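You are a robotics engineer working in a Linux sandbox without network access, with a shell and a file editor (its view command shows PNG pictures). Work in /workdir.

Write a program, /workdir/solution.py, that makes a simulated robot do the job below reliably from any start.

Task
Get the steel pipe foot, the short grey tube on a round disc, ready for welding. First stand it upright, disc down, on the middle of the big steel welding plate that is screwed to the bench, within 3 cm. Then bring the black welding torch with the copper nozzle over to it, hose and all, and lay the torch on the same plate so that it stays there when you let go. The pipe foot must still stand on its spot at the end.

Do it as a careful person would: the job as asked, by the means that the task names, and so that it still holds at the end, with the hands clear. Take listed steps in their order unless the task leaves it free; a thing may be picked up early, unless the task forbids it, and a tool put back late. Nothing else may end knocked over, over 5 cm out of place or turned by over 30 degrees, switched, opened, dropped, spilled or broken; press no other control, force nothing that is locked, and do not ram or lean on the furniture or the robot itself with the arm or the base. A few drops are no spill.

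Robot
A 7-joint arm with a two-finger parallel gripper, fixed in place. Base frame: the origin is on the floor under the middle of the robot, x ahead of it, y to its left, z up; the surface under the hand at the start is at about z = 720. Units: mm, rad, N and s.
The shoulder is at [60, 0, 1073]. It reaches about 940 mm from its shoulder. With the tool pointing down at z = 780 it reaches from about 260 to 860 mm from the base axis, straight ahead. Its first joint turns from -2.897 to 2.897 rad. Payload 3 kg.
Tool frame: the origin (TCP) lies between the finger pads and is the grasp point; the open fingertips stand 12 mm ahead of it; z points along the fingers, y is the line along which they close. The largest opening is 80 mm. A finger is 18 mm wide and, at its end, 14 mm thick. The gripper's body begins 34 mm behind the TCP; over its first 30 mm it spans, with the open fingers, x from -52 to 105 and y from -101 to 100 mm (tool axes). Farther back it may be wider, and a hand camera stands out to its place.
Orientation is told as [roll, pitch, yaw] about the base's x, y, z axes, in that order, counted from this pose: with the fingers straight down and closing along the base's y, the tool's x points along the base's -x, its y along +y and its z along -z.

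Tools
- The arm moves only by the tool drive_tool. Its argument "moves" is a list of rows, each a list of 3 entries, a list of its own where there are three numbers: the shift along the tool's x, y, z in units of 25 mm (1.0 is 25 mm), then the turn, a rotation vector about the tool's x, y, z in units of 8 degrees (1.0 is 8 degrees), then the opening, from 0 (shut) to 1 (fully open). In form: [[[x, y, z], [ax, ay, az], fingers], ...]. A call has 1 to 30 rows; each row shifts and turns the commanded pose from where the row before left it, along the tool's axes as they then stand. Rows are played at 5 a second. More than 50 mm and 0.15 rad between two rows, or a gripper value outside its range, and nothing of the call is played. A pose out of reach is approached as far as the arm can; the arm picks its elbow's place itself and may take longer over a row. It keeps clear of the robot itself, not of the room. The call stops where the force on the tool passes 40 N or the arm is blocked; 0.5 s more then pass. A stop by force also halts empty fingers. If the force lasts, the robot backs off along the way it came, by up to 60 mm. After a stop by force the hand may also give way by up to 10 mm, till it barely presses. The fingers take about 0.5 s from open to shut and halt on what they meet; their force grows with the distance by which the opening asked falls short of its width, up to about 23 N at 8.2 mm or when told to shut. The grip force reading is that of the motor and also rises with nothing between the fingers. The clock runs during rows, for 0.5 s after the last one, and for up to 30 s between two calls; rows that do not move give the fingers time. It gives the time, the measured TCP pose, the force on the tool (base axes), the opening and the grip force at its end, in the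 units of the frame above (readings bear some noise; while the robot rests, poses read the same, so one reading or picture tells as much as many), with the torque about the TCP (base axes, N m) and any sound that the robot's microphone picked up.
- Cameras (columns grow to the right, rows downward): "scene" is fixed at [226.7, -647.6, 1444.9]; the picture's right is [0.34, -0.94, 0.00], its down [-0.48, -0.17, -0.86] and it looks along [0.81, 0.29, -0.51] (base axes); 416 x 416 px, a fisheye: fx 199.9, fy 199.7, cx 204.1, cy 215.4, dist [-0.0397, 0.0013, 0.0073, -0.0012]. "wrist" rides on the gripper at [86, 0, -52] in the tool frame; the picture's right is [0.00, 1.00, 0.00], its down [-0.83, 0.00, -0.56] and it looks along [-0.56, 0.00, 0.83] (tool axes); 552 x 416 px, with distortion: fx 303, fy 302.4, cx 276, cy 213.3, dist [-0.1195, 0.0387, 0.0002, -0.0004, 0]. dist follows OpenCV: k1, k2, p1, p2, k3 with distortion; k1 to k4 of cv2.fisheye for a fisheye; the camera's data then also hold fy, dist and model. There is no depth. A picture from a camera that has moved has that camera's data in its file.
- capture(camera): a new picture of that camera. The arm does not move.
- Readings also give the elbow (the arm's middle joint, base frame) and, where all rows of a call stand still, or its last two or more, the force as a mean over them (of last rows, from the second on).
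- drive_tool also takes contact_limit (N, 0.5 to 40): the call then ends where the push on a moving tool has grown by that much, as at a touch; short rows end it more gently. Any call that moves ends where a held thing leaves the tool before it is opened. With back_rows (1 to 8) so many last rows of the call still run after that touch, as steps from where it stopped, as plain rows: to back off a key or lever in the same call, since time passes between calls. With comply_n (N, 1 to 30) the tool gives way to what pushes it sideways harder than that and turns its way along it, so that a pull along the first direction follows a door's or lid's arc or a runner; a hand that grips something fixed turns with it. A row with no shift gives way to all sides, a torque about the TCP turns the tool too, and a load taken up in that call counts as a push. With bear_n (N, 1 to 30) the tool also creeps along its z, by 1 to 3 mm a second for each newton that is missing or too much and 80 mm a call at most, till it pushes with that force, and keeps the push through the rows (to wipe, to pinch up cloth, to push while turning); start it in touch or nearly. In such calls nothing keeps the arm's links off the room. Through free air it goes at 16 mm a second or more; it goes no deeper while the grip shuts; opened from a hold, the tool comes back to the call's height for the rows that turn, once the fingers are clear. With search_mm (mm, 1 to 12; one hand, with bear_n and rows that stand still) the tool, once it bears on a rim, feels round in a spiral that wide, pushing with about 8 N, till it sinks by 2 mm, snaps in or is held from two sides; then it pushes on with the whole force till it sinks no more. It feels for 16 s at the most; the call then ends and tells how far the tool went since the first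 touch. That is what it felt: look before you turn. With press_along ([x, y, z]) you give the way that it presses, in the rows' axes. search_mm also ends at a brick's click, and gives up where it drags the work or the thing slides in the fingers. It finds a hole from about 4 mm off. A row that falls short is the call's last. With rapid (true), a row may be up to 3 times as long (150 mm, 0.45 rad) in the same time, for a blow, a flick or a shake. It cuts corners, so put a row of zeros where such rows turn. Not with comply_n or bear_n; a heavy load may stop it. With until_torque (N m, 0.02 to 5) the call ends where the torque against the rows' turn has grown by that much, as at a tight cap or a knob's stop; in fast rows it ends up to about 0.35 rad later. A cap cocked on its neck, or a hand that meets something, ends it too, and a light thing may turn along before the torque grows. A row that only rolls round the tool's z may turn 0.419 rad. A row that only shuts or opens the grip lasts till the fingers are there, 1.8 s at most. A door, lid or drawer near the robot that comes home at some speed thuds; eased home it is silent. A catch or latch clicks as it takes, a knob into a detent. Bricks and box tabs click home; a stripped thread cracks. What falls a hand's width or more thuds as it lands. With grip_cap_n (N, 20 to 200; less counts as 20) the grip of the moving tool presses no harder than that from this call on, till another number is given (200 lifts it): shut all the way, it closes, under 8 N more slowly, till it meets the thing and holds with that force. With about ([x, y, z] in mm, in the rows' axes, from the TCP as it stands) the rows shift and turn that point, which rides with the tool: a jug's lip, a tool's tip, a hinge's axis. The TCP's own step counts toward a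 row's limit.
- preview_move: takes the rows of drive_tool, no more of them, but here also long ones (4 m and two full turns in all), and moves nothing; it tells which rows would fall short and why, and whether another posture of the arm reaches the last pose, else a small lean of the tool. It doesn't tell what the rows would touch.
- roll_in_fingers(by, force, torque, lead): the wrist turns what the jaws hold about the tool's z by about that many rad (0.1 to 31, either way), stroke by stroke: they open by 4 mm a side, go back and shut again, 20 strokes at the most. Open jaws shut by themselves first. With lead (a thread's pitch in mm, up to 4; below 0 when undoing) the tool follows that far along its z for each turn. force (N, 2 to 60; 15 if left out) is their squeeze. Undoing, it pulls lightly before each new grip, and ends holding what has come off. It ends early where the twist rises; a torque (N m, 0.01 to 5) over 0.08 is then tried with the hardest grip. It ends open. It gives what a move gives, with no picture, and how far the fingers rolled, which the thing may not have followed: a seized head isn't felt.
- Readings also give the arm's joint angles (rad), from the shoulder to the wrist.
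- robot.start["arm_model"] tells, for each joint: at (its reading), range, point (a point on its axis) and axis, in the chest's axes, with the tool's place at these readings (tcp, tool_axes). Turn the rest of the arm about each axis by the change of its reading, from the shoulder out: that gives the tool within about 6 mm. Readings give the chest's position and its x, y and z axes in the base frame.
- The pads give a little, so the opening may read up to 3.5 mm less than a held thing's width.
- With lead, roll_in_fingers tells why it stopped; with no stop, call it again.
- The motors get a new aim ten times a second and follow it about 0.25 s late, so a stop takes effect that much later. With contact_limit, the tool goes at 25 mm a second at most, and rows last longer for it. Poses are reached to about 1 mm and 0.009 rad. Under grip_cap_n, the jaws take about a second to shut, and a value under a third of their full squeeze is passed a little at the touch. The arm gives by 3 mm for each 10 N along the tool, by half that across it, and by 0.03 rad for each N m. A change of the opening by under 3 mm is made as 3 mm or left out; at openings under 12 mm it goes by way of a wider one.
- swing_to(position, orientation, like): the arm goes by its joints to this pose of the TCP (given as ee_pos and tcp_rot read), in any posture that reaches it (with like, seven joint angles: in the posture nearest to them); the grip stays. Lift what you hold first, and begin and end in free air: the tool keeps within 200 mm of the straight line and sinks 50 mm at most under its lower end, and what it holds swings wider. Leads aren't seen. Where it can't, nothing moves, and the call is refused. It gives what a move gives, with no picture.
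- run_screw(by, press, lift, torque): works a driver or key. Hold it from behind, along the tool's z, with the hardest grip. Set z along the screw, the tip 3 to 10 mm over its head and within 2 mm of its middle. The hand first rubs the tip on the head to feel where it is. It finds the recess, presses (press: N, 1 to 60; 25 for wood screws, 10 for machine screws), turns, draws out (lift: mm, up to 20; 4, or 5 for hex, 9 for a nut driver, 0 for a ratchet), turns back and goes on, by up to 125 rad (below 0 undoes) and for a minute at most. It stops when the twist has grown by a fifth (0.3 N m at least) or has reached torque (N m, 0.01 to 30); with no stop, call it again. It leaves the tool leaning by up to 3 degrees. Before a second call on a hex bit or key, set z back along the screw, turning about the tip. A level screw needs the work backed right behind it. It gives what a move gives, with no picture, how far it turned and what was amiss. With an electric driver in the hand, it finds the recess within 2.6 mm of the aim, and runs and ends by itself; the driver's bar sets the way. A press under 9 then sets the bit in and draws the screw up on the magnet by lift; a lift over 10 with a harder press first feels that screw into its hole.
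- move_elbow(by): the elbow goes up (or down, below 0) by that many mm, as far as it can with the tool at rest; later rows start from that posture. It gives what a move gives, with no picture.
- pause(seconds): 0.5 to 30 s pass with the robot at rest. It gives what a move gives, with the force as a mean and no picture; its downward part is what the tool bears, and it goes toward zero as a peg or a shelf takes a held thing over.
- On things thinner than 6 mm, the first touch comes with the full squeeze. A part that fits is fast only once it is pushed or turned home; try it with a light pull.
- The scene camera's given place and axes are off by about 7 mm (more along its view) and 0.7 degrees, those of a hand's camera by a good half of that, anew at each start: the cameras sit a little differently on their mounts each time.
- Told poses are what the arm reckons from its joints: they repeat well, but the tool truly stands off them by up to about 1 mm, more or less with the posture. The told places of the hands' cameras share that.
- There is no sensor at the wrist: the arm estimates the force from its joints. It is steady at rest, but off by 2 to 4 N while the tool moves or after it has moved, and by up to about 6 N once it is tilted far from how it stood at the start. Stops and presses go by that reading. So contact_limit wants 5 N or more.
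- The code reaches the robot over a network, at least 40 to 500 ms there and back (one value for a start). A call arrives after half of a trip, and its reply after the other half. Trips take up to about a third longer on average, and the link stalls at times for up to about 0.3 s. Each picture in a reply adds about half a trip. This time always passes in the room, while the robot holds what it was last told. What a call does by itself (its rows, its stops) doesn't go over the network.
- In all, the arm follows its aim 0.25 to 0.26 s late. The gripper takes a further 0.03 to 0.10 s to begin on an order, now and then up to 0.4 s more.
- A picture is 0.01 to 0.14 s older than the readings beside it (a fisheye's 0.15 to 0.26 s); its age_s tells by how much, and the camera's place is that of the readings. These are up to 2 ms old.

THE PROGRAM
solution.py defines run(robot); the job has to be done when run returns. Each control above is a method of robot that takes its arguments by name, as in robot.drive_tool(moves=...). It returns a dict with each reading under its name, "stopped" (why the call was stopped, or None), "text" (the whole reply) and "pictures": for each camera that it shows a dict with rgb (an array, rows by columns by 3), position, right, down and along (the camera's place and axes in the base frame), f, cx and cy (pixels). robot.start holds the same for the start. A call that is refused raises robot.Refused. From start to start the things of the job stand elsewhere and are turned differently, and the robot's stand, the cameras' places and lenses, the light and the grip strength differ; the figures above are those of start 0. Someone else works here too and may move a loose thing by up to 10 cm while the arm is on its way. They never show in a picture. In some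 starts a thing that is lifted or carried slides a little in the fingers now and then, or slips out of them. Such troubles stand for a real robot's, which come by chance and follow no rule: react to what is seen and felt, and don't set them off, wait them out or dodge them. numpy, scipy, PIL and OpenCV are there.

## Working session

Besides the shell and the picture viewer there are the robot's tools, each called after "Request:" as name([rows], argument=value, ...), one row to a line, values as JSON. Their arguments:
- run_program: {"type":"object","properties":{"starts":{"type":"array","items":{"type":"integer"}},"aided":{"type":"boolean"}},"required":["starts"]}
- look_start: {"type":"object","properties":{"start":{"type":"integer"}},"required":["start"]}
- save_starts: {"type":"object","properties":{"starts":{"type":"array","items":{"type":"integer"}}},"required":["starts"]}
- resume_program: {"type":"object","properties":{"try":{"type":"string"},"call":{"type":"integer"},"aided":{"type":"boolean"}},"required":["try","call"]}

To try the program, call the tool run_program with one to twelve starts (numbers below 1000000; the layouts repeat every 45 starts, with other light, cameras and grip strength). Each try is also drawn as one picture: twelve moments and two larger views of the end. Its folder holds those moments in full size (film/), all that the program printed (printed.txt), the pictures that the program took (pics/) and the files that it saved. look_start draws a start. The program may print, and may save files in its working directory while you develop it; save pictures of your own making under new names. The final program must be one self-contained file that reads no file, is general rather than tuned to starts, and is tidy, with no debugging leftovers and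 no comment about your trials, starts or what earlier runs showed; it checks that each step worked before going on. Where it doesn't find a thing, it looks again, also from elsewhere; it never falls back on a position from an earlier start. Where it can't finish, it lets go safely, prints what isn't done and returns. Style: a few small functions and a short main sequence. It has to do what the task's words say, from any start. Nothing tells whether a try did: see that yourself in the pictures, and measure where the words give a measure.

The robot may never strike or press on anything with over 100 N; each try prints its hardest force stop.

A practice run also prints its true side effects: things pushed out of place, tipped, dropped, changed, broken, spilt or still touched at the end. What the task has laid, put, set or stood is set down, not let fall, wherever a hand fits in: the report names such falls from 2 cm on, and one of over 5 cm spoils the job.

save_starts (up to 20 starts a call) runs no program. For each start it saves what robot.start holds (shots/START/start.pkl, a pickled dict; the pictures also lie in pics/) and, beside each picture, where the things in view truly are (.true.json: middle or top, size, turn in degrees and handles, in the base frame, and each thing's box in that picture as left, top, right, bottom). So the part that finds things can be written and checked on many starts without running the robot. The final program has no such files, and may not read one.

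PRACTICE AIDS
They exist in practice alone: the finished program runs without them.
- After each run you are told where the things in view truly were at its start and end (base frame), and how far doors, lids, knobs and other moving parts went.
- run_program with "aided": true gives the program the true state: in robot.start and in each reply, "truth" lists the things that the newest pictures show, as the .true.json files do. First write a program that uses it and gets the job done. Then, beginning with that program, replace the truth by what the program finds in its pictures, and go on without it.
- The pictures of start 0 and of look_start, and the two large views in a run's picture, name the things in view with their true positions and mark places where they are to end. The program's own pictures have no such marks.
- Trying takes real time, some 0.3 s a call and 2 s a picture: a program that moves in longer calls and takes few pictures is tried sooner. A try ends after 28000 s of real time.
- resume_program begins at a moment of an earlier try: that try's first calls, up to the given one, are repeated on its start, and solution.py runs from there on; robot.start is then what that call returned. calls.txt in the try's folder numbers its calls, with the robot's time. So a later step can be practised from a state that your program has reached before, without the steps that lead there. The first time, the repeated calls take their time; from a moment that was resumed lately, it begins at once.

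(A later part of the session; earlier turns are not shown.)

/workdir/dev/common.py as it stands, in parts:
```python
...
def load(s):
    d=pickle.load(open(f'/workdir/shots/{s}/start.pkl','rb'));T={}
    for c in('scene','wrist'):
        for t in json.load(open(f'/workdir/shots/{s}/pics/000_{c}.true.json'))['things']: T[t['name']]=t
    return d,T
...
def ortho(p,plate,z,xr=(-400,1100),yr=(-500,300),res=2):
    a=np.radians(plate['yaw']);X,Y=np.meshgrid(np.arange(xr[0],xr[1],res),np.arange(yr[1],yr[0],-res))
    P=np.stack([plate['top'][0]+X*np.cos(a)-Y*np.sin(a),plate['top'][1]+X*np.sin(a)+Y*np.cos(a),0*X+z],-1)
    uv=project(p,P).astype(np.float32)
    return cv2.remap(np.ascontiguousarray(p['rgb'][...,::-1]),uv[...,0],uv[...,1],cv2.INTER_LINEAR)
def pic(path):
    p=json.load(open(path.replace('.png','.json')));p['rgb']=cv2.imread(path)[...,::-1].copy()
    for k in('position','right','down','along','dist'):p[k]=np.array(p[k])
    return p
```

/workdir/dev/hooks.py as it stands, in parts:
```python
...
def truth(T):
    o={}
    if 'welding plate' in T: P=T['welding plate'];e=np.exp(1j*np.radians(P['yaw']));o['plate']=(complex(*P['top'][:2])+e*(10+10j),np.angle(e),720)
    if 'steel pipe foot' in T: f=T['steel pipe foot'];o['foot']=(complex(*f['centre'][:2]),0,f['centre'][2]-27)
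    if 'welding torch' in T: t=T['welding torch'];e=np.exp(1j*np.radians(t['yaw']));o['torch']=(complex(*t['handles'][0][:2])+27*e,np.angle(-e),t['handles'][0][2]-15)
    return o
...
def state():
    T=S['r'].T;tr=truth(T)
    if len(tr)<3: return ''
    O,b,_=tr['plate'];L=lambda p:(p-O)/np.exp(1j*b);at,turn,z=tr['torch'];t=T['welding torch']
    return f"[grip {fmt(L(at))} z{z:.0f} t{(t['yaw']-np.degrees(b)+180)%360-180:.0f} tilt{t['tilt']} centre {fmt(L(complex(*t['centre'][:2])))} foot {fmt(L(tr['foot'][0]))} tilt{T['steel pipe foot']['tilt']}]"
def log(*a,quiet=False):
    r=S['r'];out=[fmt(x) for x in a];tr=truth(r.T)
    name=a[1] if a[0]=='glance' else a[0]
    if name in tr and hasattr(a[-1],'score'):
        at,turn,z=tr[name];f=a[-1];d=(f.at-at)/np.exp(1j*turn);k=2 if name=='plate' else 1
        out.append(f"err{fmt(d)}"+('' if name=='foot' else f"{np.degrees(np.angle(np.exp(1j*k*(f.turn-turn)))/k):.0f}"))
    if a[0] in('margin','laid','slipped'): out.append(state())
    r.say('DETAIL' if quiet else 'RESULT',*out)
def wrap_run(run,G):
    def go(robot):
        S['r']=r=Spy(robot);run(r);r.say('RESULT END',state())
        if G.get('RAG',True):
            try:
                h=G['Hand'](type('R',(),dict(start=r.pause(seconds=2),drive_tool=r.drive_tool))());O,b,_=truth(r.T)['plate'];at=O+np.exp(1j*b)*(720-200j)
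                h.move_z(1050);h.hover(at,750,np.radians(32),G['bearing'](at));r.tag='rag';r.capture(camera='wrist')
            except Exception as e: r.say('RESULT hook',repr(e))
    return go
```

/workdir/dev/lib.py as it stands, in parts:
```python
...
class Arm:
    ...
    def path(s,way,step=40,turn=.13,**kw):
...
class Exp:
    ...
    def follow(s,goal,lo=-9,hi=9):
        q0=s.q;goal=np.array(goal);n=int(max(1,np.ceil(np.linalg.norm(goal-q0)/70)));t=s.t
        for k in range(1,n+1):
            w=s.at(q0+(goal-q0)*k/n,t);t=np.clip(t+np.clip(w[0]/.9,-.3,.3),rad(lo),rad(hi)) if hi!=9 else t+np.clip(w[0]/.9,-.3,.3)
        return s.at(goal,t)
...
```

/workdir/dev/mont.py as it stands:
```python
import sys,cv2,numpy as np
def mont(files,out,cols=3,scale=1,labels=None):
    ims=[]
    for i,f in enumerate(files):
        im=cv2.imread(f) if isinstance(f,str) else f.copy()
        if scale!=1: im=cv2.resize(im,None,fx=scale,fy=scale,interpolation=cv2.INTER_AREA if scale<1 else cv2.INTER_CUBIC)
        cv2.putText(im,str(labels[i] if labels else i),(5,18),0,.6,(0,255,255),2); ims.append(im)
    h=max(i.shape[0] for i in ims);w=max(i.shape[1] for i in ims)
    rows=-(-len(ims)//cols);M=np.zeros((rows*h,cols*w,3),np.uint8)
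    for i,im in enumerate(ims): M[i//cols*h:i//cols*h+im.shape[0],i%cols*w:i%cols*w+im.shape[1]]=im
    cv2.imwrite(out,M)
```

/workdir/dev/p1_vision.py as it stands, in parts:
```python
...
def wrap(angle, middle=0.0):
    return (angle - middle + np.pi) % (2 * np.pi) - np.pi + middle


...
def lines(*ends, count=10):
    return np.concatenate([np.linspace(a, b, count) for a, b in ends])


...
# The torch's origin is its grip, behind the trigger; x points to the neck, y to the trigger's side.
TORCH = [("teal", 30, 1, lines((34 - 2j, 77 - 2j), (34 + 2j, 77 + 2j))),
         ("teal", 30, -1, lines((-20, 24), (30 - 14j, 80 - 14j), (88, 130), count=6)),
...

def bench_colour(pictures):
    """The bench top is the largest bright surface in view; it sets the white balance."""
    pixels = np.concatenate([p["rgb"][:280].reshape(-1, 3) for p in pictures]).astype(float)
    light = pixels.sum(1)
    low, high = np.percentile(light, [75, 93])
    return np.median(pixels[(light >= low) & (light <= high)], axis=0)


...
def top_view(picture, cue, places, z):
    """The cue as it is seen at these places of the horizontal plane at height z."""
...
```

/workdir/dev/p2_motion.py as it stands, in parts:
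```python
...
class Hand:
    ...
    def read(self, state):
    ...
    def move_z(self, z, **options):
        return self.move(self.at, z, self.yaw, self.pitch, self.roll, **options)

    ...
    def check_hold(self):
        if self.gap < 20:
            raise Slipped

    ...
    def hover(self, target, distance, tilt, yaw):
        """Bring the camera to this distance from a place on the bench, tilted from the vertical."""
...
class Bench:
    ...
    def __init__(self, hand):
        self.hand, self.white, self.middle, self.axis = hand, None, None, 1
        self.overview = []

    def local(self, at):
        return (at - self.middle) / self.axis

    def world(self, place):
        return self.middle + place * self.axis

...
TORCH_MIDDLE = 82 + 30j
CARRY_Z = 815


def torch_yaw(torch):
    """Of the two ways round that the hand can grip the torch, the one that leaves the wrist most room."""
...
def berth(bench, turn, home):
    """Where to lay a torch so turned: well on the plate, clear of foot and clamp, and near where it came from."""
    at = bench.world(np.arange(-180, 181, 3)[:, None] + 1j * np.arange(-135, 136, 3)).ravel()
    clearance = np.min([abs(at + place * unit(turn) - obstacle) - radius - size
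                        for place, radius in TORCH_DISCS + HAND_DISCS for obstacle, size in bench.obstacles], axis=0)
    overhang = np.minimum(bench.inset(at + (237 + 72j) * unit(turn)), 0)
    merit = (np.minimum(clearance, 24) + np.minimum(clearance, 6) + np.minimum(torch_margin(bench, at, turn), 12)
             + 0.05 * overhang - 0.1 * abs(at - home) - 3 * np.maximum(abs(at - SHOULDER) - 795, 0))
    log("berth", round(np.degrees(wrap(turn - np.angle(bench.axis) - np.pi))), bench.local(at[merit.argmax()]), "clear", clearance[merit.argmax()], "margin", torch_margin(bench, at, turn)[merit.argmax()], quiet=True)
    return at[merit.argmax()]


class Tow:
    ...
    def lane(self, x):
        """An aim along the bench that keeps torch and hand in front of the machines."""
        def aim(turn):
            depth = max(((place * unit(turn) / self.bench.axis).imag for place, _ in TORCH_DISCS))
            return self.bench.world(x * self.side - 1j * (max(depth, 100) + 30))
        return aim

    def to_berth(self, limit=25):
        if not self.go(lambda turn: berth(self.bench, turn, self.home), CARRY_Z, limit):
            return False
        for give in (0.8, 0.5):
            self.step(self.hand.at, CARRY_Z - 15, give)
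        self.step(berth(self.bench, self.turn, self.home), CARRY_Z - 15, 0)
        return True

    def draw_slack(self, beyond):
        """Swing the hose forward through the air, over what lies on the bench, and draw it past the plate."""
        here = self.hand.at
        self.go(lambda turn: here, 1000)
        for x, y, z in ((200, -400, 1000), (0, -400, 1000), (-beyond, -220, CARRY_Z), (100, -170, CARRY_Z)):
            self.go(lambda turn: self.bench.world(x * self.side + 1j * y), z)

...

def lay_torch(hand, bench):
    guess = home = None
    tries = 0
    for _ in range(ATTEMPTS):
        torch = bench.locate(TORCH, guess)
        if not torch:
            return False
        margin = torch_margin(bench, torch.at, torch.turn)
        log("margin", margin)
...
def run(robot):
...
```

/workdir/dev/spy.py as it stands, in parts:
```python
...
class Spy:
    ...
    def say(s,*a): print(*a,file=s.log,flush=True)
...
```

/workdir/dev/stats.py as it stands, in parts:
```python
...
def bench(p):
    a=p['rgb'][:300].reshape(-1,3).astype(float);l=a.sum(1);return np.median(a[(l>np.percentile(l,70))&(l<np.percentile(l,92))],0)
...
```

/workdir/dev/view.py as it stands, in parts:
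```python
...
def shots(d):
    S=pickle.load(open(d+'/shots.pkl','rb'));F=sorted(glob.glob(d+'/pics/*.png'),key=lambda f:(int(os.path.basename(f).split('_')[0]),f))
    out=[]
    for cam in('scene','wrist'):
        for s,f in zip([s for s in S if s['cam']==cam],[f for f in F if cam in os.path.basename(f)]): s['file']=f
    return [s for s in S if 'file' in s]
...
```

View /workdir/dev/t.png

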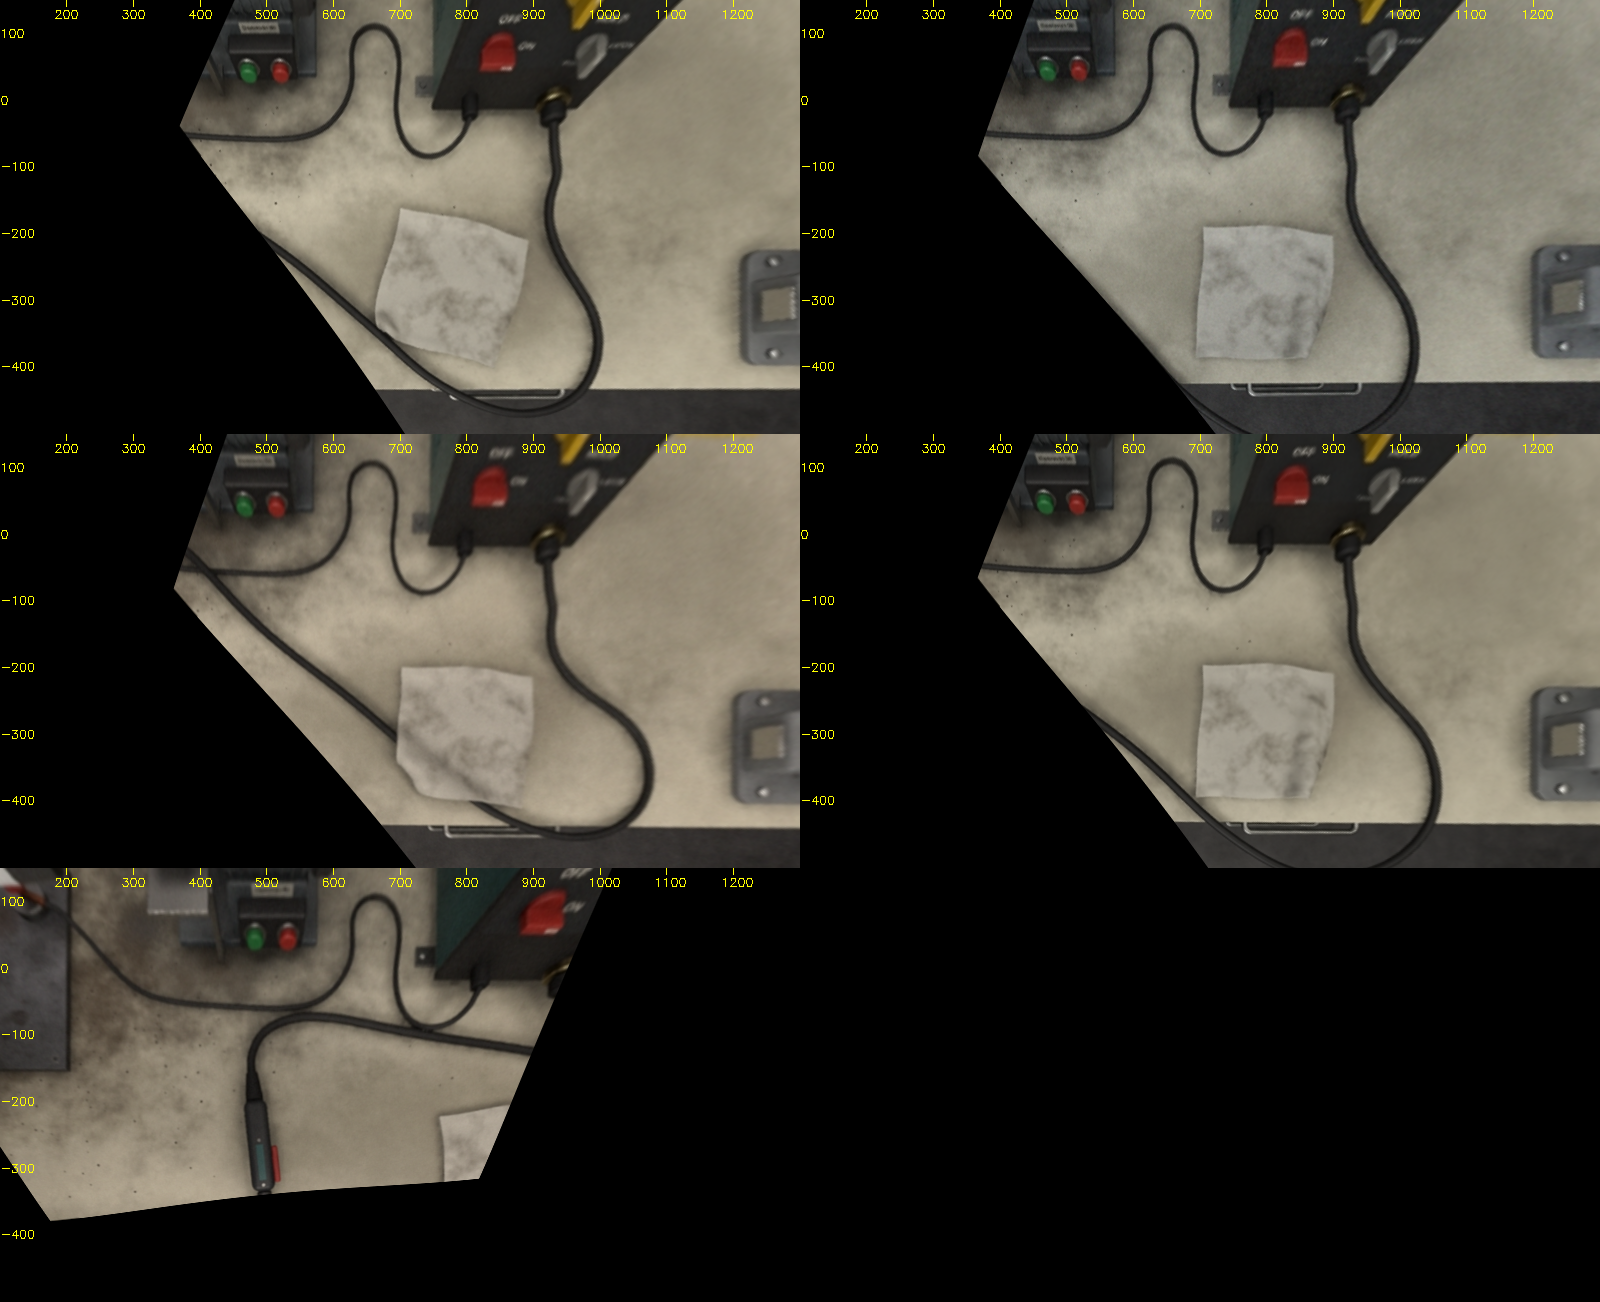

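```bash
cd /workdir/dev; ls ../shots | tr '\n' ' '; python3 - <<'E'
from common import *
ims=[];L=[]
for s in [1,8,16,19,25,33,43,26]:
    d,T=load(s)
    if 'welding plate' not in T: continue
    P=dict(T['welding plate']);a=np.radians(P['yaw']);P['top']=np.array(P['top'])+10*np.array([np.cos(a)-np.sin(a),np.sin(a)+np.cos(a),0])
    p=pic(f'/workdir/shots/{s}/pics/000_scene.png')
    ims.append(np.clip(ortho(p,P,726,(100,1400),(-550,250),2.2)*1.4,0,255).astype(np.uint8));L.append(s)
    print(s,np.round(p['position']),[ (k,T[k]['centre'],T[k].get('size')) for k in T if 'hose' in k or 'rag' in k])
mont(ims,'t.png',2,1,L)
E
```

```text
0 1 10 11 12 13 14 15 16 17 18 19 2 20 21 22 23 24 25 26 27 28 29 3 30 31 32 33 34 35 36 37 38 39 4 40 41 42 43 44 45 46 47 48 49 5 6 7 8 9 90 91 1 [ 220.  642. 1286.] []
8 [ 218. -494. 1292.] []
16 [ 227. -497. 1448.] []
19 [ 396. -496. 1443.] []
25 [ 401.  646. 1282.] []
33 [ 226.  650. 1443.] []
43 [ 398.  498. 1448.] []
26 [ 225.  650. 1442.] []
```

View /workdir/dev/t.png

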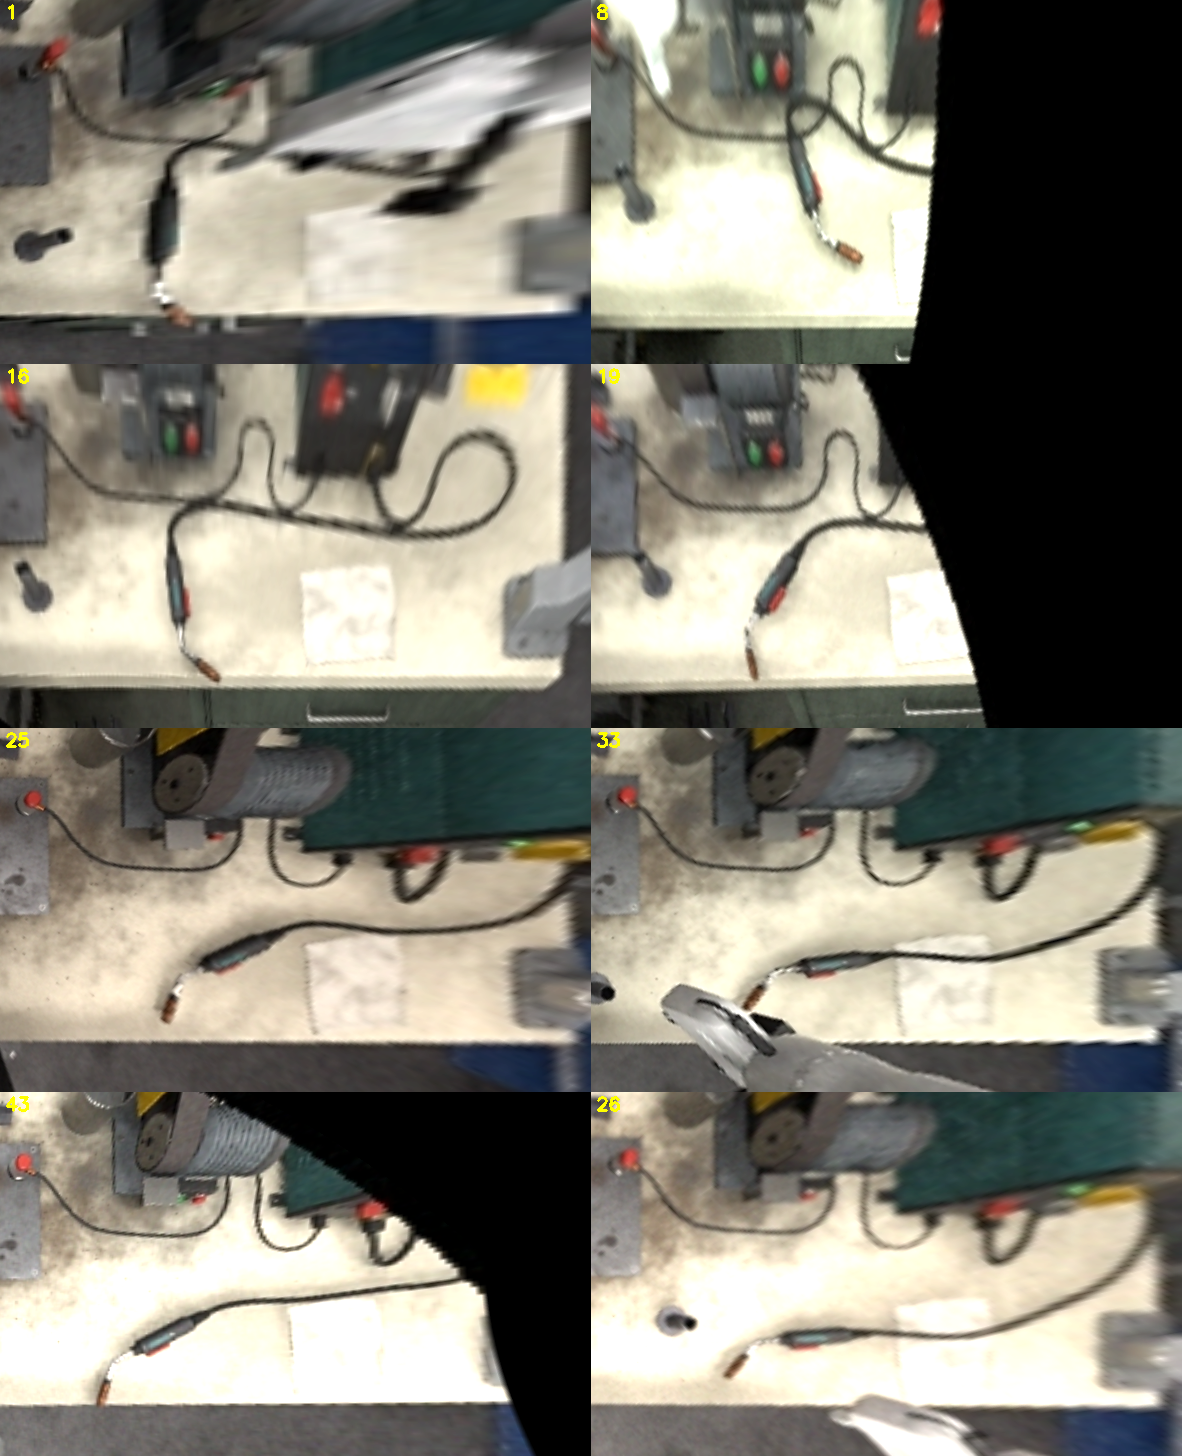

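```bash
cd /workdir/dev; python3 - <<'E'
import json
for c in ('scene','wrist'):
  j=json.load(open(f'/workdir/shots/16/pics/000_{c}.true.json'));print(j.keys())
  for k,v in j.items():
    if k!='things': print(k,v)
  for t in j['things']:
    if any(w in t['name'] for w in('torch','goal','rag','plate')): print(t)
E
./res 8 16 19 25 26 33 | cut -c1-900
```

```text
dict_keys(['time_s', 'things'])
time_s 0.0
{'name': 'welding plate', 'top': [537.0, 665.0, 732.0], 'size': [320.0, 240.0], 'yaw': -45.0}
{'name': 'welding torch', 'centre': [702.0, 79.0, 735.0], 'size': [310.0, 93.0, 30.0], 'yaw': 51.0, 'tilt': 0, 'foot_top_z': [720.0, 750.0], 'handles': [[710.0, 135.0, 735.0]], 'box': [125, 318, 156, 357]}
dict_keys(['time_s', 'things'])
time_s 0.0
{'name': 'welding plate', 'top': [537.0, 665.0, 732.0], 'size': [320.0, 240.0], 'yaw': -45.0}
{'name': 'welding torch', 'centre': [702.0, 79.0, 735.0], 'size': [310.0, 93.0, 30.0], 'yaw': 51.0, 'tilt': 0, 'foot_top_z': [720.0, 750.0], 'handles': [[710.0, 135.0, 735.0]], 'box': [51, 333, 187, 377]}
== 8
400,-150,1000:t68 F3.8,0.9 200,-400,1000:t81 F5.2,0.8 0,-400,1000:t58 F5.7,0.0 gap 34.0 rag [ 863. -301.];-170,-170,1000:t45 F5.3,-0.5 gap 34.0 rag [ 863. -301.];-170,-170,880:t54 F5.5,-1.0 -170,-170,780:t54 F5.8,0.0 gap 34.0 rag [ 863. -301.];0,-150,780:t58 F3.5,0.5 120,-120,780:t62 F1.7,-0.3 150,-60,780:t54 F2.0,-1.6 175,-45,780:t56 F2.0,-1.1 gap 34.0 rag [ 863. -301.];end air [ 0.08 2.05 -1.06 -8.8 ] down [-0.06 2.4 -0.57 -4.8 ] grip [176. -44.] z 749 t 57 tilt 1 centre [ 158. -123.] | open [-0.02 1.63 -0.78 -1. ] | after grip [178. -44.] z 747 t 56 tilt 0 centre [ 160. -125.];rag [ 863. -301.];
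== 16
400,-150,1000:t48 F1.9,-0.3 200,-400,1000:t29 F3.2,0.6 0,-400,1000:t26 F3.6,0.5 gap 33.8 rag [ 862. -302.];-170,-170,1000:t23 F4.4,-0.8 gap 33.8 rag [ 862. -302.];-170,-170,880:t20 F3.4,-1.6 -170,-170,780:t32 F4.3,-2.2 gap 33.8 rag [ 862. -302.];0,-150,780:t24 F1.8,-0.4 120,-120,780:t18 F1.8,0.7 150,-60,780:t14 F1.0,-0.4 175,-45,780:t10 F1.6,-0.8 gap 33.8 rag [ 862. -302.];end air [-0.01 1.63 -0.78 -6.5 ] down [ 0.06 1.84 0.42 -1.8 ] grip [176. -46.] z 747 t 10 tilt 0 centre [106. -88.] | open [0.01 2.47 0.92 0.3 ] | after grip [199. -60.] z 747 t 33 tilt 0 centre [ 151. -126.];rag [ 862. -302.];
== 19
400,-150,1000:t36 F3.1,1.3 200,-400,1000:t36 F1.8,0.6 0,-400,1000:t22 F4.2,-1.7 gap 33.9 rag [ 862. -302.];-170,-170,1000:t12 F1.9,0.1 gap 33.9 rag [ 862. -302.];-170,-170,880:t22 F1.8,-1.0 -170,-170,780:t24 F4.1,0.3 gap 33.9 rag [ 862. -302.];0,-150,780:t15 F2.6,0.9 120,-120,780:t15 F1.3,0.5 150,-60,780:t7 F0.7,1.7 175,-45,780:t8 F-0.4,0.3 gap 33.9 rag [ 862. -302.];end air [ 0.1 -0.42 0.28 -5.5 ] down [-0.08 1.63 -0.49 -2.3 ] grip [175. -44.] z 747 t 8 tilt 0 centre [105. -85.] | open [-0.16 1.63 -0.07 -0.5 ] | after grip [176. -45.] z 747 t 8 tilt 0 centre [105. -85.];rag [ 862. -302.];
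== 25
400,-150,1000:t17 F3.2,-0.8 200,-400,1000:t10 F2.3,0.1 0,-400,1000:t2 F5.4,-0.7 gap 33.9 rag [ 863. -301.];-170,-170,1000:t-10 F3.5,-0.3 gap 33.9 rag [ 863. -301.];-170,-170,880:t0 F3.0,-0.4 -170,-170,780:t2 F3.2,-1.1 gap 33.9 rag [ 863. -301.];0,-150,780:t-7 F1.4,0.0 120,-120,780:t-10 F1.5,-0.5 150,-60,780:t-10 F2.2,-1.8 175,-45,780:t-10 F1.9,-0.9 gap 33.9 rag [ 863. -301.];end air [-0.06 1.91 -0.92 -7. ] down [-0.19 0.14 -1.98 -0.8 ] grip [174. -45.] z 747 t -10 tilt 0 centre [ 95. -61.] | open [-0.12 -0.28 -0.71 -0.3 ] | after grip [175. -46.] z 747 t -10 tilt 0 centre [ 95. -62.];rag [ 863. -301.];
== 26
400,-150,1000:t5 F2.5,-1.1 200,-400,1000:t-1 F3.0,-1.0 0,-400,1000:t-3 F4.3,-0.1 gap 33.9 rag [ 863. -303.];-170,-170,1000:t-18 F4.0,-1.1 gap 33.9 rag [ 863. -303.];-170,-170,880:t-16 F3.6,-0.9 -170,-170,780:t-19 F1.9,-2.0 gap 33.9 rag [ 863. -303.];0,-150,780:t-10 F2.2,-1.8 120,-120,780:t-10 F1.1,-0.3 150,-60,780:t-10 F1.5,-1.9 175,-45,780:t-10 F1.2,-1.3 gap 33.9 rag [ 863. -303.];end air [-0.43 1.2 -1.34 -6.1 ] down [-0.12 1.56 -1.13 -2. ] grip [176. -44.] z 747 t -10 tilt 0 centre [ 95. -60.] | open [ 0.16 0.49 -0.07 -0.3 ] | after grip [185. -56.] z 747 t -19 tilt 0 centre [104. -59.];rag [ 863. -303.];
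== 33
400,-150,1000:t6 F3.3,0.8 200,-400,1000:t1 F3.0,-0.9 0,-400,1000:t4 F3.6,0.6 gap 33.8 rag [ 862. -302.];-170,-170,1000:t-14 F4.5,0.5 gap 33.8 rag [ 862. -302.];-170,-170,880:t-18 F3.0,-1.0 -170,-170,780:t-15 F1.8,-1.1 gap 33.8 rag [ 862. -302.];0,-150,780:t-10 F1.1,-0.2 120,-120,780:t-10 F0.9,-0.1 150,-60,780:t-10 F1.1,-1.7 175,-45,780:t-10 F0.8,-1.1 gap 33.8 rag [ 862. -302.];end air [-0.24 0.85 -1.13 -5.4 ] down [-0.2 1.13 -1.84 -2.7 ] grip [175. -44.] z 747 t -10 tilt 0 centre [ 95. -61.] | open [-0.04 0.64 -1.34 -1.1 ] | after grip [182. -55.] z 747 t -19 tilt 0 centre [100. -58.];rag [ 862. -302.];
```

```bash
cd /workdir/dev; cat tv.py; cat v2.py | head -30
```

```text
import sys,time;from view import *;import p1_vision as V
def truth(T):
    o={}
    if 'welding plate' in T: P=T['welding plate'];e=np.exp(1j*np.radians(P['yaw']));o['plate']=(complex(*P['top'][:2])+e*(10+10j),np.angle(e),720)
    if 'steel pipe foot' in T: f=T['steel pipe foot'];o['foot']=(complex(*f['centre'][:2]),0,f['centre'][2]-27)
    if 'welding torch' in T: t=T['welding torch'];e=np.exp(1j*np.radians(t['yaw']));o['torch']=(complex(*t['handles'][0][:2])+27*e,np.angle(-e),t['handles'][0][2]-15)
    return o
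M=dict(plate=V.PLATE,foot=V.FOOT,torch=V.TORCH)
def rep(p,name,tr,near,span):
    at,turn,z=tr[name];f=V.find(p,M[name],732 if z>729 else 720,at if near is None else near,span)
    ax=np.exp(1j*turn) if name=='torch' else complex(*p['along'][:2])/abs(complex(*p['along'][:2]))
    d=(f.at-at)/ax;dt=0 if name=='foot' else np.degrees(V.wrap(2*(f.turn-turn))/2 if name=='plate' else V.wrap(f.turn-turn))
    return f"{name[0]}{f.score:.2f}({d.real:.0f},{d.imag:.0f}"+(f",{dt:.0f})" if name!='foot' else ')')
if __name__=='__main__':
  for d in sorted(glob.glob('/workdir/runs/009_*')):
    S=[x for x in shots(d) if x['cam']=='wrist'];t0=time.time();white=V.bench_colour([pic(x['file']) for x in S if x['tag']=='survey']);out=[];done=set()
    for x in S:
        tag=x['tag'];tr=truth({**S[-1]['truth'],**x['truth']})
        if tag in done and tag!='survey': continue
        done.add(tag);p=V.add_cues(pic(x['file']),white)
        if tag=='survey':
            c=60+650*V.unit(V.bearing(complex(*p['position'][:2])));out+=['S']+[rep(p,n,tr,c,450) for n in M]
        n={'plate':'plate','foot':'foot','footset':'foot','torchfar':'torch','torchnear':'torch'}.get(tag)
        if n: out+=[tag[-3:],rep(p,n,tr,None,130)]
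    print(d.split('start')[1],*out,f'{time.time()-t0:.0f}s')
import sys
from view import *
tags=sys.argv[1].split(',');ims=[];L=[]
for d in sys.argv[2:]:
    for x in shots('/workdir/runs/'+d.replace('s','_start')):
        if x['tag'] in tags: ims.append(x['file']);L.append(f"{d} {x['tag']}")
mont(ims,'/workdir/dev/t.png',4,.7,L)
```

```bash
cd /workdir/dev; python3 - <<'E'
from common import *
import collections
G=collections.defaultdict(list)
for s in range(45):
    d,T=load(s)
    if 'welding plate' not in T: print(s,'noplate');continue
    P=T['welding plate'];e=np.exp(1j*np.radians(P['yaw']));O=complex(*P['top'][:2])+e*(10+10j);b=(0-O)/e
    t=T.get('welding torch');g=''
    if t: 
        h=(complex(*t['handles'][0][:2])+27*np.exp(1j*np.radians(t['yaw']))-O)/e;g=f"({h.real:.0f},{h.imag:.0f},t{(t['yaw']-P['yaw']+180)%360-180:.0f})"
    G[(round(b.real,-1),round(b.imag,-1),P['yaw'])].append(f"{s}{g}")
for k,v in G.items(): print(k,*v)
E
```

```text
2 noplate
31 noplate
(np.float64(80.0), np.float64(-810.0), -45.0) 0(447,-163,t-170) 3(323,-117,t-179) 7(402,-131,t-3) 10(416,-171,t138) 14(412,-236,t83) 22(340,-167,t22) 26(600,-278,t5) 27(588,-163,t79) 29(530,-185,t127) 33(636,-251,t8) 36(262,-187,t-170)
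(np.float64(80.0), np.float64(-760.0), -90.0) 1(432,-223,t83) 32(616,-218,t-82)
(np.float64(80.0), np.float64(-860.0), -45.0) 4(516,-222,t-113) 16(484,-236,t96) 19(528,-210,t56) 41(438,-97,t43)
(np.float64(130.0), np.float64(-810.0), -45.0) 5(435,-179,t4) 6(345,-121,t63) 9(401,-152,t-179) 20(340,-330,t-120) 25(617,-221,t24) 28(384,-143,t154) 34(399,-201,t110)
(np.float64(80.0), np.float64(-760.0), -45.0) 8(559,-128,t106) 17(288,-133,t157) 21(511,-24,t15) 35(571,-318,t-95)
(np.float64(30.0), np.float64(-810.0), -45.0) 11(477,-344,t-123) 23(470,-220,t-43) 24(462,-300,t-114) 30(430,-251,t-54)
(np.float64(30.0), np.float64(-760.0), -45.0) 12(332,-178,t63) 40(484,-301,t-146)
(np.float64(130.0), np.float64(-860.0), -45.0) 13(454,-130,t-169) 18(451,-330,t-1) 38(381,-88,t164) 39(504,-151,t-39)
(np.float64(30.0), np.float64(-860.0), -90.0) 15(364,-321,t-152)
(np.float64(130.0), np.float64(-760.0), -45.0) 37(445,-362,t-54)
(np.float64(330.0), np.float64(-660.0), -90.0) 42(639,-33,t65)
(np.float64(30.0), np.float64(-860.0), -45.0) 43(493,-263,t27) 44(368,-321,t-128)
```

```bash
cd /workdir/dev; python3 - <<'E'
import re
s=open('p1_vision.py').read()
old=s[s.index('TORCH = [("teal"'):s.index('def bench_colour')]
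new='''TORCH = [("teal", 30, 1, lines((29 - 2j, 72 - 2j), (29 + 2j, 72 + 2j))),
         ("teal", 30, -1, lines((-25, 19), (25 - 14j, 75 - 14j), (83, 125), count=6)),
         ("red", 17, 0.7, lines((34 + 21j, 81 + 21j))),
         ("copper", 18, 0.7, lines((195 + 38j, 225 + 68j))),
         ("dark", 24, 0.7, lines((-31 - 13j, 89 - 13j), (-31 + 13j, 25 + 13j), (-75, -40))),
         ("dark", 20, -0.7, lines((-31 - 22j, 89 - 22j), (-65 + 22j, 25 + 22j), (-75 - 20j, -43 - 20j)))]


'''
open('p1_vision.py','w').write(s.replace(old,new))

s=open('p2_motion.py').read()
old=s[s.index('    def draw_slack'):s.index('def lay_torch')]
new='''    def follow(self, path):
        for x, y, z in path:
            self.go(lambda turn: self.bench.world(x * self.side + 1j * y), z)
            log("via", x, y, z, "t", round(np.degrees(wrap(self.turn - np.angle(self.bench.axis) - np.pi))), self.drag)

    def bring(self, tries):
        """Bring the torch over its berth, with slack in the hose if it holds back."""
        self.hand.move_z(CARRY_Z - 25, speed=60)
        self.hand.check_hold()
        x = self.bench.local(self.hand.at).real * self.side
        easy = tries == 0
        if x > 300:
            self.go(self.lane(x - 30), CARRY_Z - 25)
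            easy = easy and self.go(self.lane(230), CARRY_Z - 15, 4.0)
        easy = easy and self.to_berth(4.0) and self.drag < 2.5
        log("easy", easy, self.drag, self.bench.local(self.hand.at))
        if not easy:
            if x > 300 or not self.bench.swung:
                here = self.hand.at
                self.go(lambda turn: here, SWING[0][2])
                self.follow(SWING)
                self.bench.swung = True
            self.follow(DRAW)
            self.to_berth()


'''
s=s.replace(old,new)
s=s.replace('CARRY_Z = 815\n','''CARRY_Z = 815
SWING = (200, -400, 1000), (0, -400, 1000)
DRAW = (-100, -220, 815),
''')
s=s.replace("self.overview = []\n","self.overview, self.swung = [], False\n",1)
s=s.replace("""+ 0.05 * overhang - 0.1 * abs(at - home) - 3""","""+ 0.05 * overhang - 0.2 * abs(at - home) - 3""")
open('p2_motion.py','w').write(s)

s=open('hooks.py').read()
s=s[:s.index('def wrap_run')]+'''def rag_place(p,O,b):
    import cv2
    X,Y=np.meshgrid(np.arange(560,1120,3.),np.arange(-440,-100,3.));P=O+np.exp(1j*b)*(X+1j*Y)
    from p1_vision import top_view
    rgb=cv2.GaussianBlur(p['rgb'].astype(np.float32),(0,0),1.2);V=np.stack([top_view({**p,'c':rgb[...,k].copy()},'c',P,724) for k in range(3)],-1)+4
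    ch=np.log(V[...,2]/V[...,0]);L=V.sum(-1);ok=L>.55*np.percentile(L,70)
    m=(ch>np.median(ch[ok])+.045)&ok
    m=cv2.morphologyEx(m.astype(np.uint8),cv2.MORPH_OPEN,np.ones((4,4)));m=cv2.morphologyEx(m,cv2.MORPH_CLOSE,np.ones((9,9)))
    n,lab,st,c=cv2.connectedComponentsWithStats(m)
    if n<2: return 'none'
    k=1+st[1:,4].argmax();pts=np.stack([X[lab==k],Y[lab==k]],-1).astype(np.float32);c,wh,a=cv2.minAreaRect(pts)
    return f"({pts[:,0].mean()-862:.0f},{pts[:,1].mean()+302:.0f}) {wh[0]:.0f}x{wh[1]:.0f} a{(a+45)%90-45:.0f}"
def wrap_run(run,G):
    def go(robot):
        import os,types,variant
        S['r']=r=Spy(robot);variant.apply(G,int(os.getcwd().split('start')[-1]));run(r);r.say('RESULT END',state())
        if G.get('RAG',True):
            try:
                h=G['Hand'](types.SimpleNamespace(start=r.pause(seconds=2),drive_tool=r.drive_tool));O,b,_=truth(r.T)['plate'];at=O+np.exp(1j*b)*(720-200j)
                h.move_z(1050);h.hover(at,750,np.radians(32),G['bearing'](at));r.tag='rag';p=r.capture(camera='wrist')['pictures']['wrist']
                r.say('RESULT rag',rag_place(p,O,b))
            except Exception as e: r.say('RESULT hook',repr(e))
    return go
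'''
open('hooks.py','w').write(s)
open('variant.py','w').write('''def apply(G,start):
    G['SWING']=(200,-400,1000),(0,-400,1000),(-100,-400,1000)
    G['DRAW']=(-100,-400,800),(60,-200,800)
''')
open('res','w').write('''#!/bin/bash
for s in "$@"; do d=$(ls -d /workdir/runs/*_start$s | sort -V | tail -1); echo -n "== $s: "; grep RESULT $d/log.txt | grep -v "${SKIP:-glance\\|RESULT plate\\|RESULT clamp}" | sed 's/RESULT //;s/  */ /g;s/glance //;s/ tilt0//g;s/ z732//' | tr '\\n' ';'; echo; done
''')
E
python3 - <<'E'
import sys;sys.path.insert(0,'/workdir/dev')
from view import *;import hooks
for d in ['015_start8','015_start25','015_start16','015_start33','015_start19','015_start26']:
    S=shots('/workdir/runs/'+d);O,b,_=hooks.truth(S[-1]['truth'])['plate'];print(d,hooks.rag_place(pic(S[-1]['file']),O,b))
E
./build
```

```text
015_start8 (-85,30) 202x201 a-16
015_start25 (-68,18) 197x196 a-3
015_start16 (-62,12) 198x196 a-3
015_start33 (-69,9) 201x194 a-3
015_start19 (-75,22) 201x194 a-4
015_start26 (-56,10) 201x201 a0
```

Request:
run_program(starts=[8,16,25,19], aided=true)

```text
start 8: the program ran to its end; ended at 204 s after 147 calls; force stops 0; side effects: none; picture: runs/017_start8/film.png
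truly, at the start (base frame, mm): steel pipe foot middle [487.0, 304.0, 747.0], turned -25.0 degrees; welding plate top [466.0, 594.0, 732.0], turned -45.0 degrees; welding torch middle [774.0, 28.0, 735.0], turned 61.0 degrees; torch trigger middle [776.0, 50.0, 735.0], slid to -0.0 (shut 0.0, open 5.0)
truly, at the end (base frame, mm): steel pipe foot middle [489.0, 592.0, 759.0], turned -4.0 degrees; welding plate top [466.0, 594.0, 732.0], turned -45.0 degrees; welding torch middle [511.0, 409.0, 747.0], turned 3.0 degrees
truly, parts that move: torch trigger slides from 0 (shut) to 5 (open) mm: -0 at the start, -0 to -0 on the way, -0 at the end; drive wheel turns from 0 (shut) to 360 (open) degrees: 0 at the start, 0 to 0 on the way, 0 at the end; bench grinder stop button slides from 0 (shut) to 5 (open) mm: -0 at the start, -0 to -0 on the way, -0 at the end; welder power switch turns from 0 (shut) to 90 (open) degrees: 90 at the start, 90 to 90 on the way, 90 at the end; bench grinder start button slides from 0 (shut) to 5 (open) mm: -0 at the start, -0 to -0 on the way, -0 at the end; spool lid turns from 0 (shut) to 100 (open) degrees: -0 at the start, -0 to -0 on the way, -0 at the end; upper bench drawer slides from 0 (shut) to 360 (open) mm: 0 at the start, 0 to 0 on the way, 0 at the end

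start 16: the program ran to its end; ended at 261 s after 147 calls; force stops 0; side effects: none; picture: runs/017_start16/film.png
truly, at the start (base frame, mm): steel pipe foot middle [493.0, 354.0, 747.0], turned 33.0 degrees; welding plate top [537.0, 665.0, 732.0], turned -45.0 degrees; welding torch middle [702.0, 79.0, 735.0], turned 51.0 degrees
truly, at the end (base frame, mm): steel pipe foot middle [555.0, 663.0, 759.0], turned 48.0 degrees; welding plate top [537.0, 665.0, 732.0], turned -45.0 degrees; welding torch middle [561.0, 474.0, 747.0], turned -11.0 degrees
truly, parts that move: drive wheel turns from 0 (shut) to 360 (open) degrees: 0 at the start, 0 to 0 on the way, 0 at the end; bench grinder stop button slides from 0 (shut) to 5 (open) mm: -0 at the start, -0 to -0 on the way, -0 at the end; torch trigger slides from 0 (shut) to 5 (open) mm: -0 at the start, -0 to -0 on the way, -0 at the end; bench grinder start button slides from 0 (shut) to 5 (open) mm: -0 at the start, -0 to -0 on the way, -0 at the end; upper bench drawer slides from 0 (shut) to 360 (open) mm: 0 at the start, 0 to 0 on the way, 0 at the end

start 25: the program ran to its end; ended at 133 s after 87 calls; force stops 0; side effects: none; picture: runs/017_start25/film.png
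truly, at the start (base frame, mm): steel pipe foot middle [304.0, 501.0, 747.0], turned 51.0 degrees; welding plate top [466.0, 665.0, 732.0], turned -45.0 degrees; welding torch middle [679.0, 72.0, 735.0], turned -21.0 degrees
truly, at the end (base frame, mm): steel pipe foot middle [485.0, 665.0, 759.0], turned 44.0 degrees; welding plate top [466.0, 665.0, 732.0], turned -45.0 degrees; welding torch middle [462.0, 521.0, 747.0], turned -52.0 degrees
truly, parts that move: drive wheel turns from 0 (shut) to 360 (open) degrees: 0 at the start, 0 to 0 on the way, 0 at the end; welder power switch turns from 0 (shut) to 90 (open) degrees: 90 at the start, 90 to 90 on the way, 90 at the end; current dial turns from -60 (shut) to 60 (open) degrees: 0 at the start, 0 to 0 on the way, 0 at the end; trigger mode switch turns from 0 (shut) to 90 (open) degrees: 0 at the start, 0 to 0 on the way, 0 at the end; torch trigger slides from 0 (shut) to 5 (open) mm: -0 at the start, -0 to -0 on the way, -0 at the end; bench grinder stop button slides from 0 (shut) to 5 (open) mm: -0 at the start, -0 to -0 on the way, -0 at the end; bench grinder start button slides from 0 (shut) to 5 (open) mm: -0 at the start, -0 to -0 on the way, -0 at the end; spool lid turns from 0 (shut) to 100 (open) degrees: -0 at the start, -0 to -0 on the way, -0 at the end

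start 19: the program ran to its end; ended at 146 s after 104 calls; force stops 0; side effects: none; picture: runs/017_start19/film.png
truly, at the start (base frame, mm): steel pipe foot middle [573.0, 347.0, 747.0], turned 126.0 degrees; welding plate top [537.0, 665.0, 732.0], turned -45.0 degrees; welding torch middle [706.0, 99.0, 735.0], turned 11.0 degrees
truly, at the end (base frame, mm): steel pipe foot middle [550.0, 667.0, 759.0], turned 154.0 degrees; welding plate top [537.0, 665.0, 732.0], turned -45.0 degrees; welding torch middle [534.0, 526.0, 747.0], turned -38.0 degrees
truly, parts that move: torch trigger slides from 0 (shut) to 5 (open) mm: -0 at the start, -0 to -0 on the way, -0 at the end; drive wheel turns from 0 (shut) to 360 (open) degrees: 0 at the start, 0 to 0 on the way, 0 at the end; bench grinder start button slides from 0 (shut) to 5 (open) mm: -0 at the start, -0 to -0 on the way, -0 at the end; bench grinder stop button slides from 0 (shut) to 5 (open) mm: -0 at the start, -0 to -0 on the way, -0 at the end; welder power switch turns from 0 (shut) to 90 (open) degrees: 90 at the start, 90 to 90 on the way, 90 at the end; upper bench drawer slides from 0 (shut) to 360 (open) mm: 0 at the start, 0 to 0 on the way, 0 at the end
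```

```bash
cd /workdir/dev; ./res 8 16 25 19
```

```text
== 8: margin -457 [grip (559,-128) z721 t106 tilt1 centre (608,-192) foot (8,5)];easy False 4.7 (405,-151);via 200 -400 1000 t 89 3.7;via 0 -400 1000 t 63 4.8;via -100 -400 1000 t 72 4.9;via -100 -400 800 t 71 2.2;via 60 -200 800 t 64 2.7;laid (153,-27) 750 t 55 0.54 -0.09 34.0 [grip (160,-24) z734 t55 tilt2 centre (142,-103) foot (8,5)];margin -12.9 [grip (184,-30) t49 centre (156,-107) foot (8,5)];easy False 3.3 (181,-34);via -100 -400 800 t 72 4.3;via 60 -200 800 t 70 1.8;laid (153,-27) 751 t 53 1.4 0.04 34.0 [grip (160,-24) z733 t54 tilt1 centre (139,-103) foot (8,5)];margin -50 [grip (219,-42) t52 tilt3 centre (195,-120) foot (8,5)];easy False 1.7 (217,-48);via -100 -400 800 t 68 4.9;via 60 -200 800 t 69 3.1;laid (153,-27) 750 t 55 1.5 0.09 34.0 [grip (159,-24) z734 t55 tilt1 centre (140,-103) foot (8,5)];margin -8.9 [grip (181,-32) t48 centre (153,-109) foot (8,5)];END [grip (181,-32) t48 centre (153,-109) foot (8,5)];rag (-43,9) 198x198 a0;
== 16: margin -370 [grip (484,-236) z720 t96 centre (521,-308) foot (4,1)];easy False 4.1 (333,-152);via 200 -400 1000 t 62 3.1;via 0 -400 1000 t 40 3.0;via -100 -400 1000 t 44 3.8;via -100 -400 800 t 45 3.0;via 60 -200 800 t 55 2.2;laid (162,-51) 749 t 27 2.8 0.10 33.8 [grip (171,-54) t26 centre (116,-115) foot (4,1)];margin -16.3 [grip (189,-62) t33 centre (141,-128) foot (4,1)];easy False 2.5 (189,-54);via -100 -400 800 t 51 4.3;via 60 -200 800 t 49 1.7;laid (159,-48) 750 t 30 1.9 -0.06 33.8 [grip (159,-56) t30 centre (108,-120) foot (4,1)];margin -16.4 [grip (188,-63) t34 centre (141,-130) foot (4,1)];easy False 2.1 (190,-56);via -100 -400 800 t 48 3.8;via 60 -200 800 t 44 2.1;laid (159,-45) 750 t 34 0.79 0.05 33.8 [grip (159,-54) t34 centre (112,-120) foot (4,1)];margin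 -16.2 [grip (188,-61) t34 centre (142,-128) foot (4,1)];END [grip (188,-61) t34 centre (142,-128) foot (4,1)];rag (37,14) 197x198 a3;
== 25: margin -439 [grip (617,-221) z720 t24 centre (560,-279) foot (3,3)];easy False 5.3 (285,-130);via 200 -400 1000 t 23 2.6;via 0 -400 1000 t 6 2.9;via -100 -400 1000 t 11 4.4;via -100 -400 800 t 14 3.1;via 60 -200 800 t 0 1.7;laid (164,-96) 749 t -7 0.94 -0.05 33.9 [grip (167,-95) t-7 centre (88,-115) foot (3,3)];margin 8.5 [grip (167,-95) t-7 centre (89,-115) foot (3,3)];END [grip (167,-95) t-7 centre (89,-115) foot (3,3)];rag (-25,7) 194x197 a1;
== 19: margin -365 [grip (528,-210) z720 t56 centre (510,-291) foot (-2,1)];slipped (529,-209) 780 [grip (524,-208) z720 t56 centre (505,-288) foot (-2,1)];margin -362 [grip (524,-208) z720 t56 centre (505,-288) foot (-2,1)];easy False 4.4 (377,-130);via 200 -400 1000 t 29 2.7;via 0 -400 1000 t 31 5.3;via -100 -400 1000 t 24 3.3;via -100 -400 800 t 35 4.4;via 60 -200 800 t 18 1.1;laid (165,-75) 750 t 7 0.83 0.20 34.0 [grip (158,-72) t7 centre (86,-110) foot (-2,1)];margin 9.3 [grip (158,-72) t7 centre (86,-110) foot (-2,1)];END [grip (158,-72) t7 centre (86,-110) foot (-2,1)];rag (-33,9) 198x198 a0;
```

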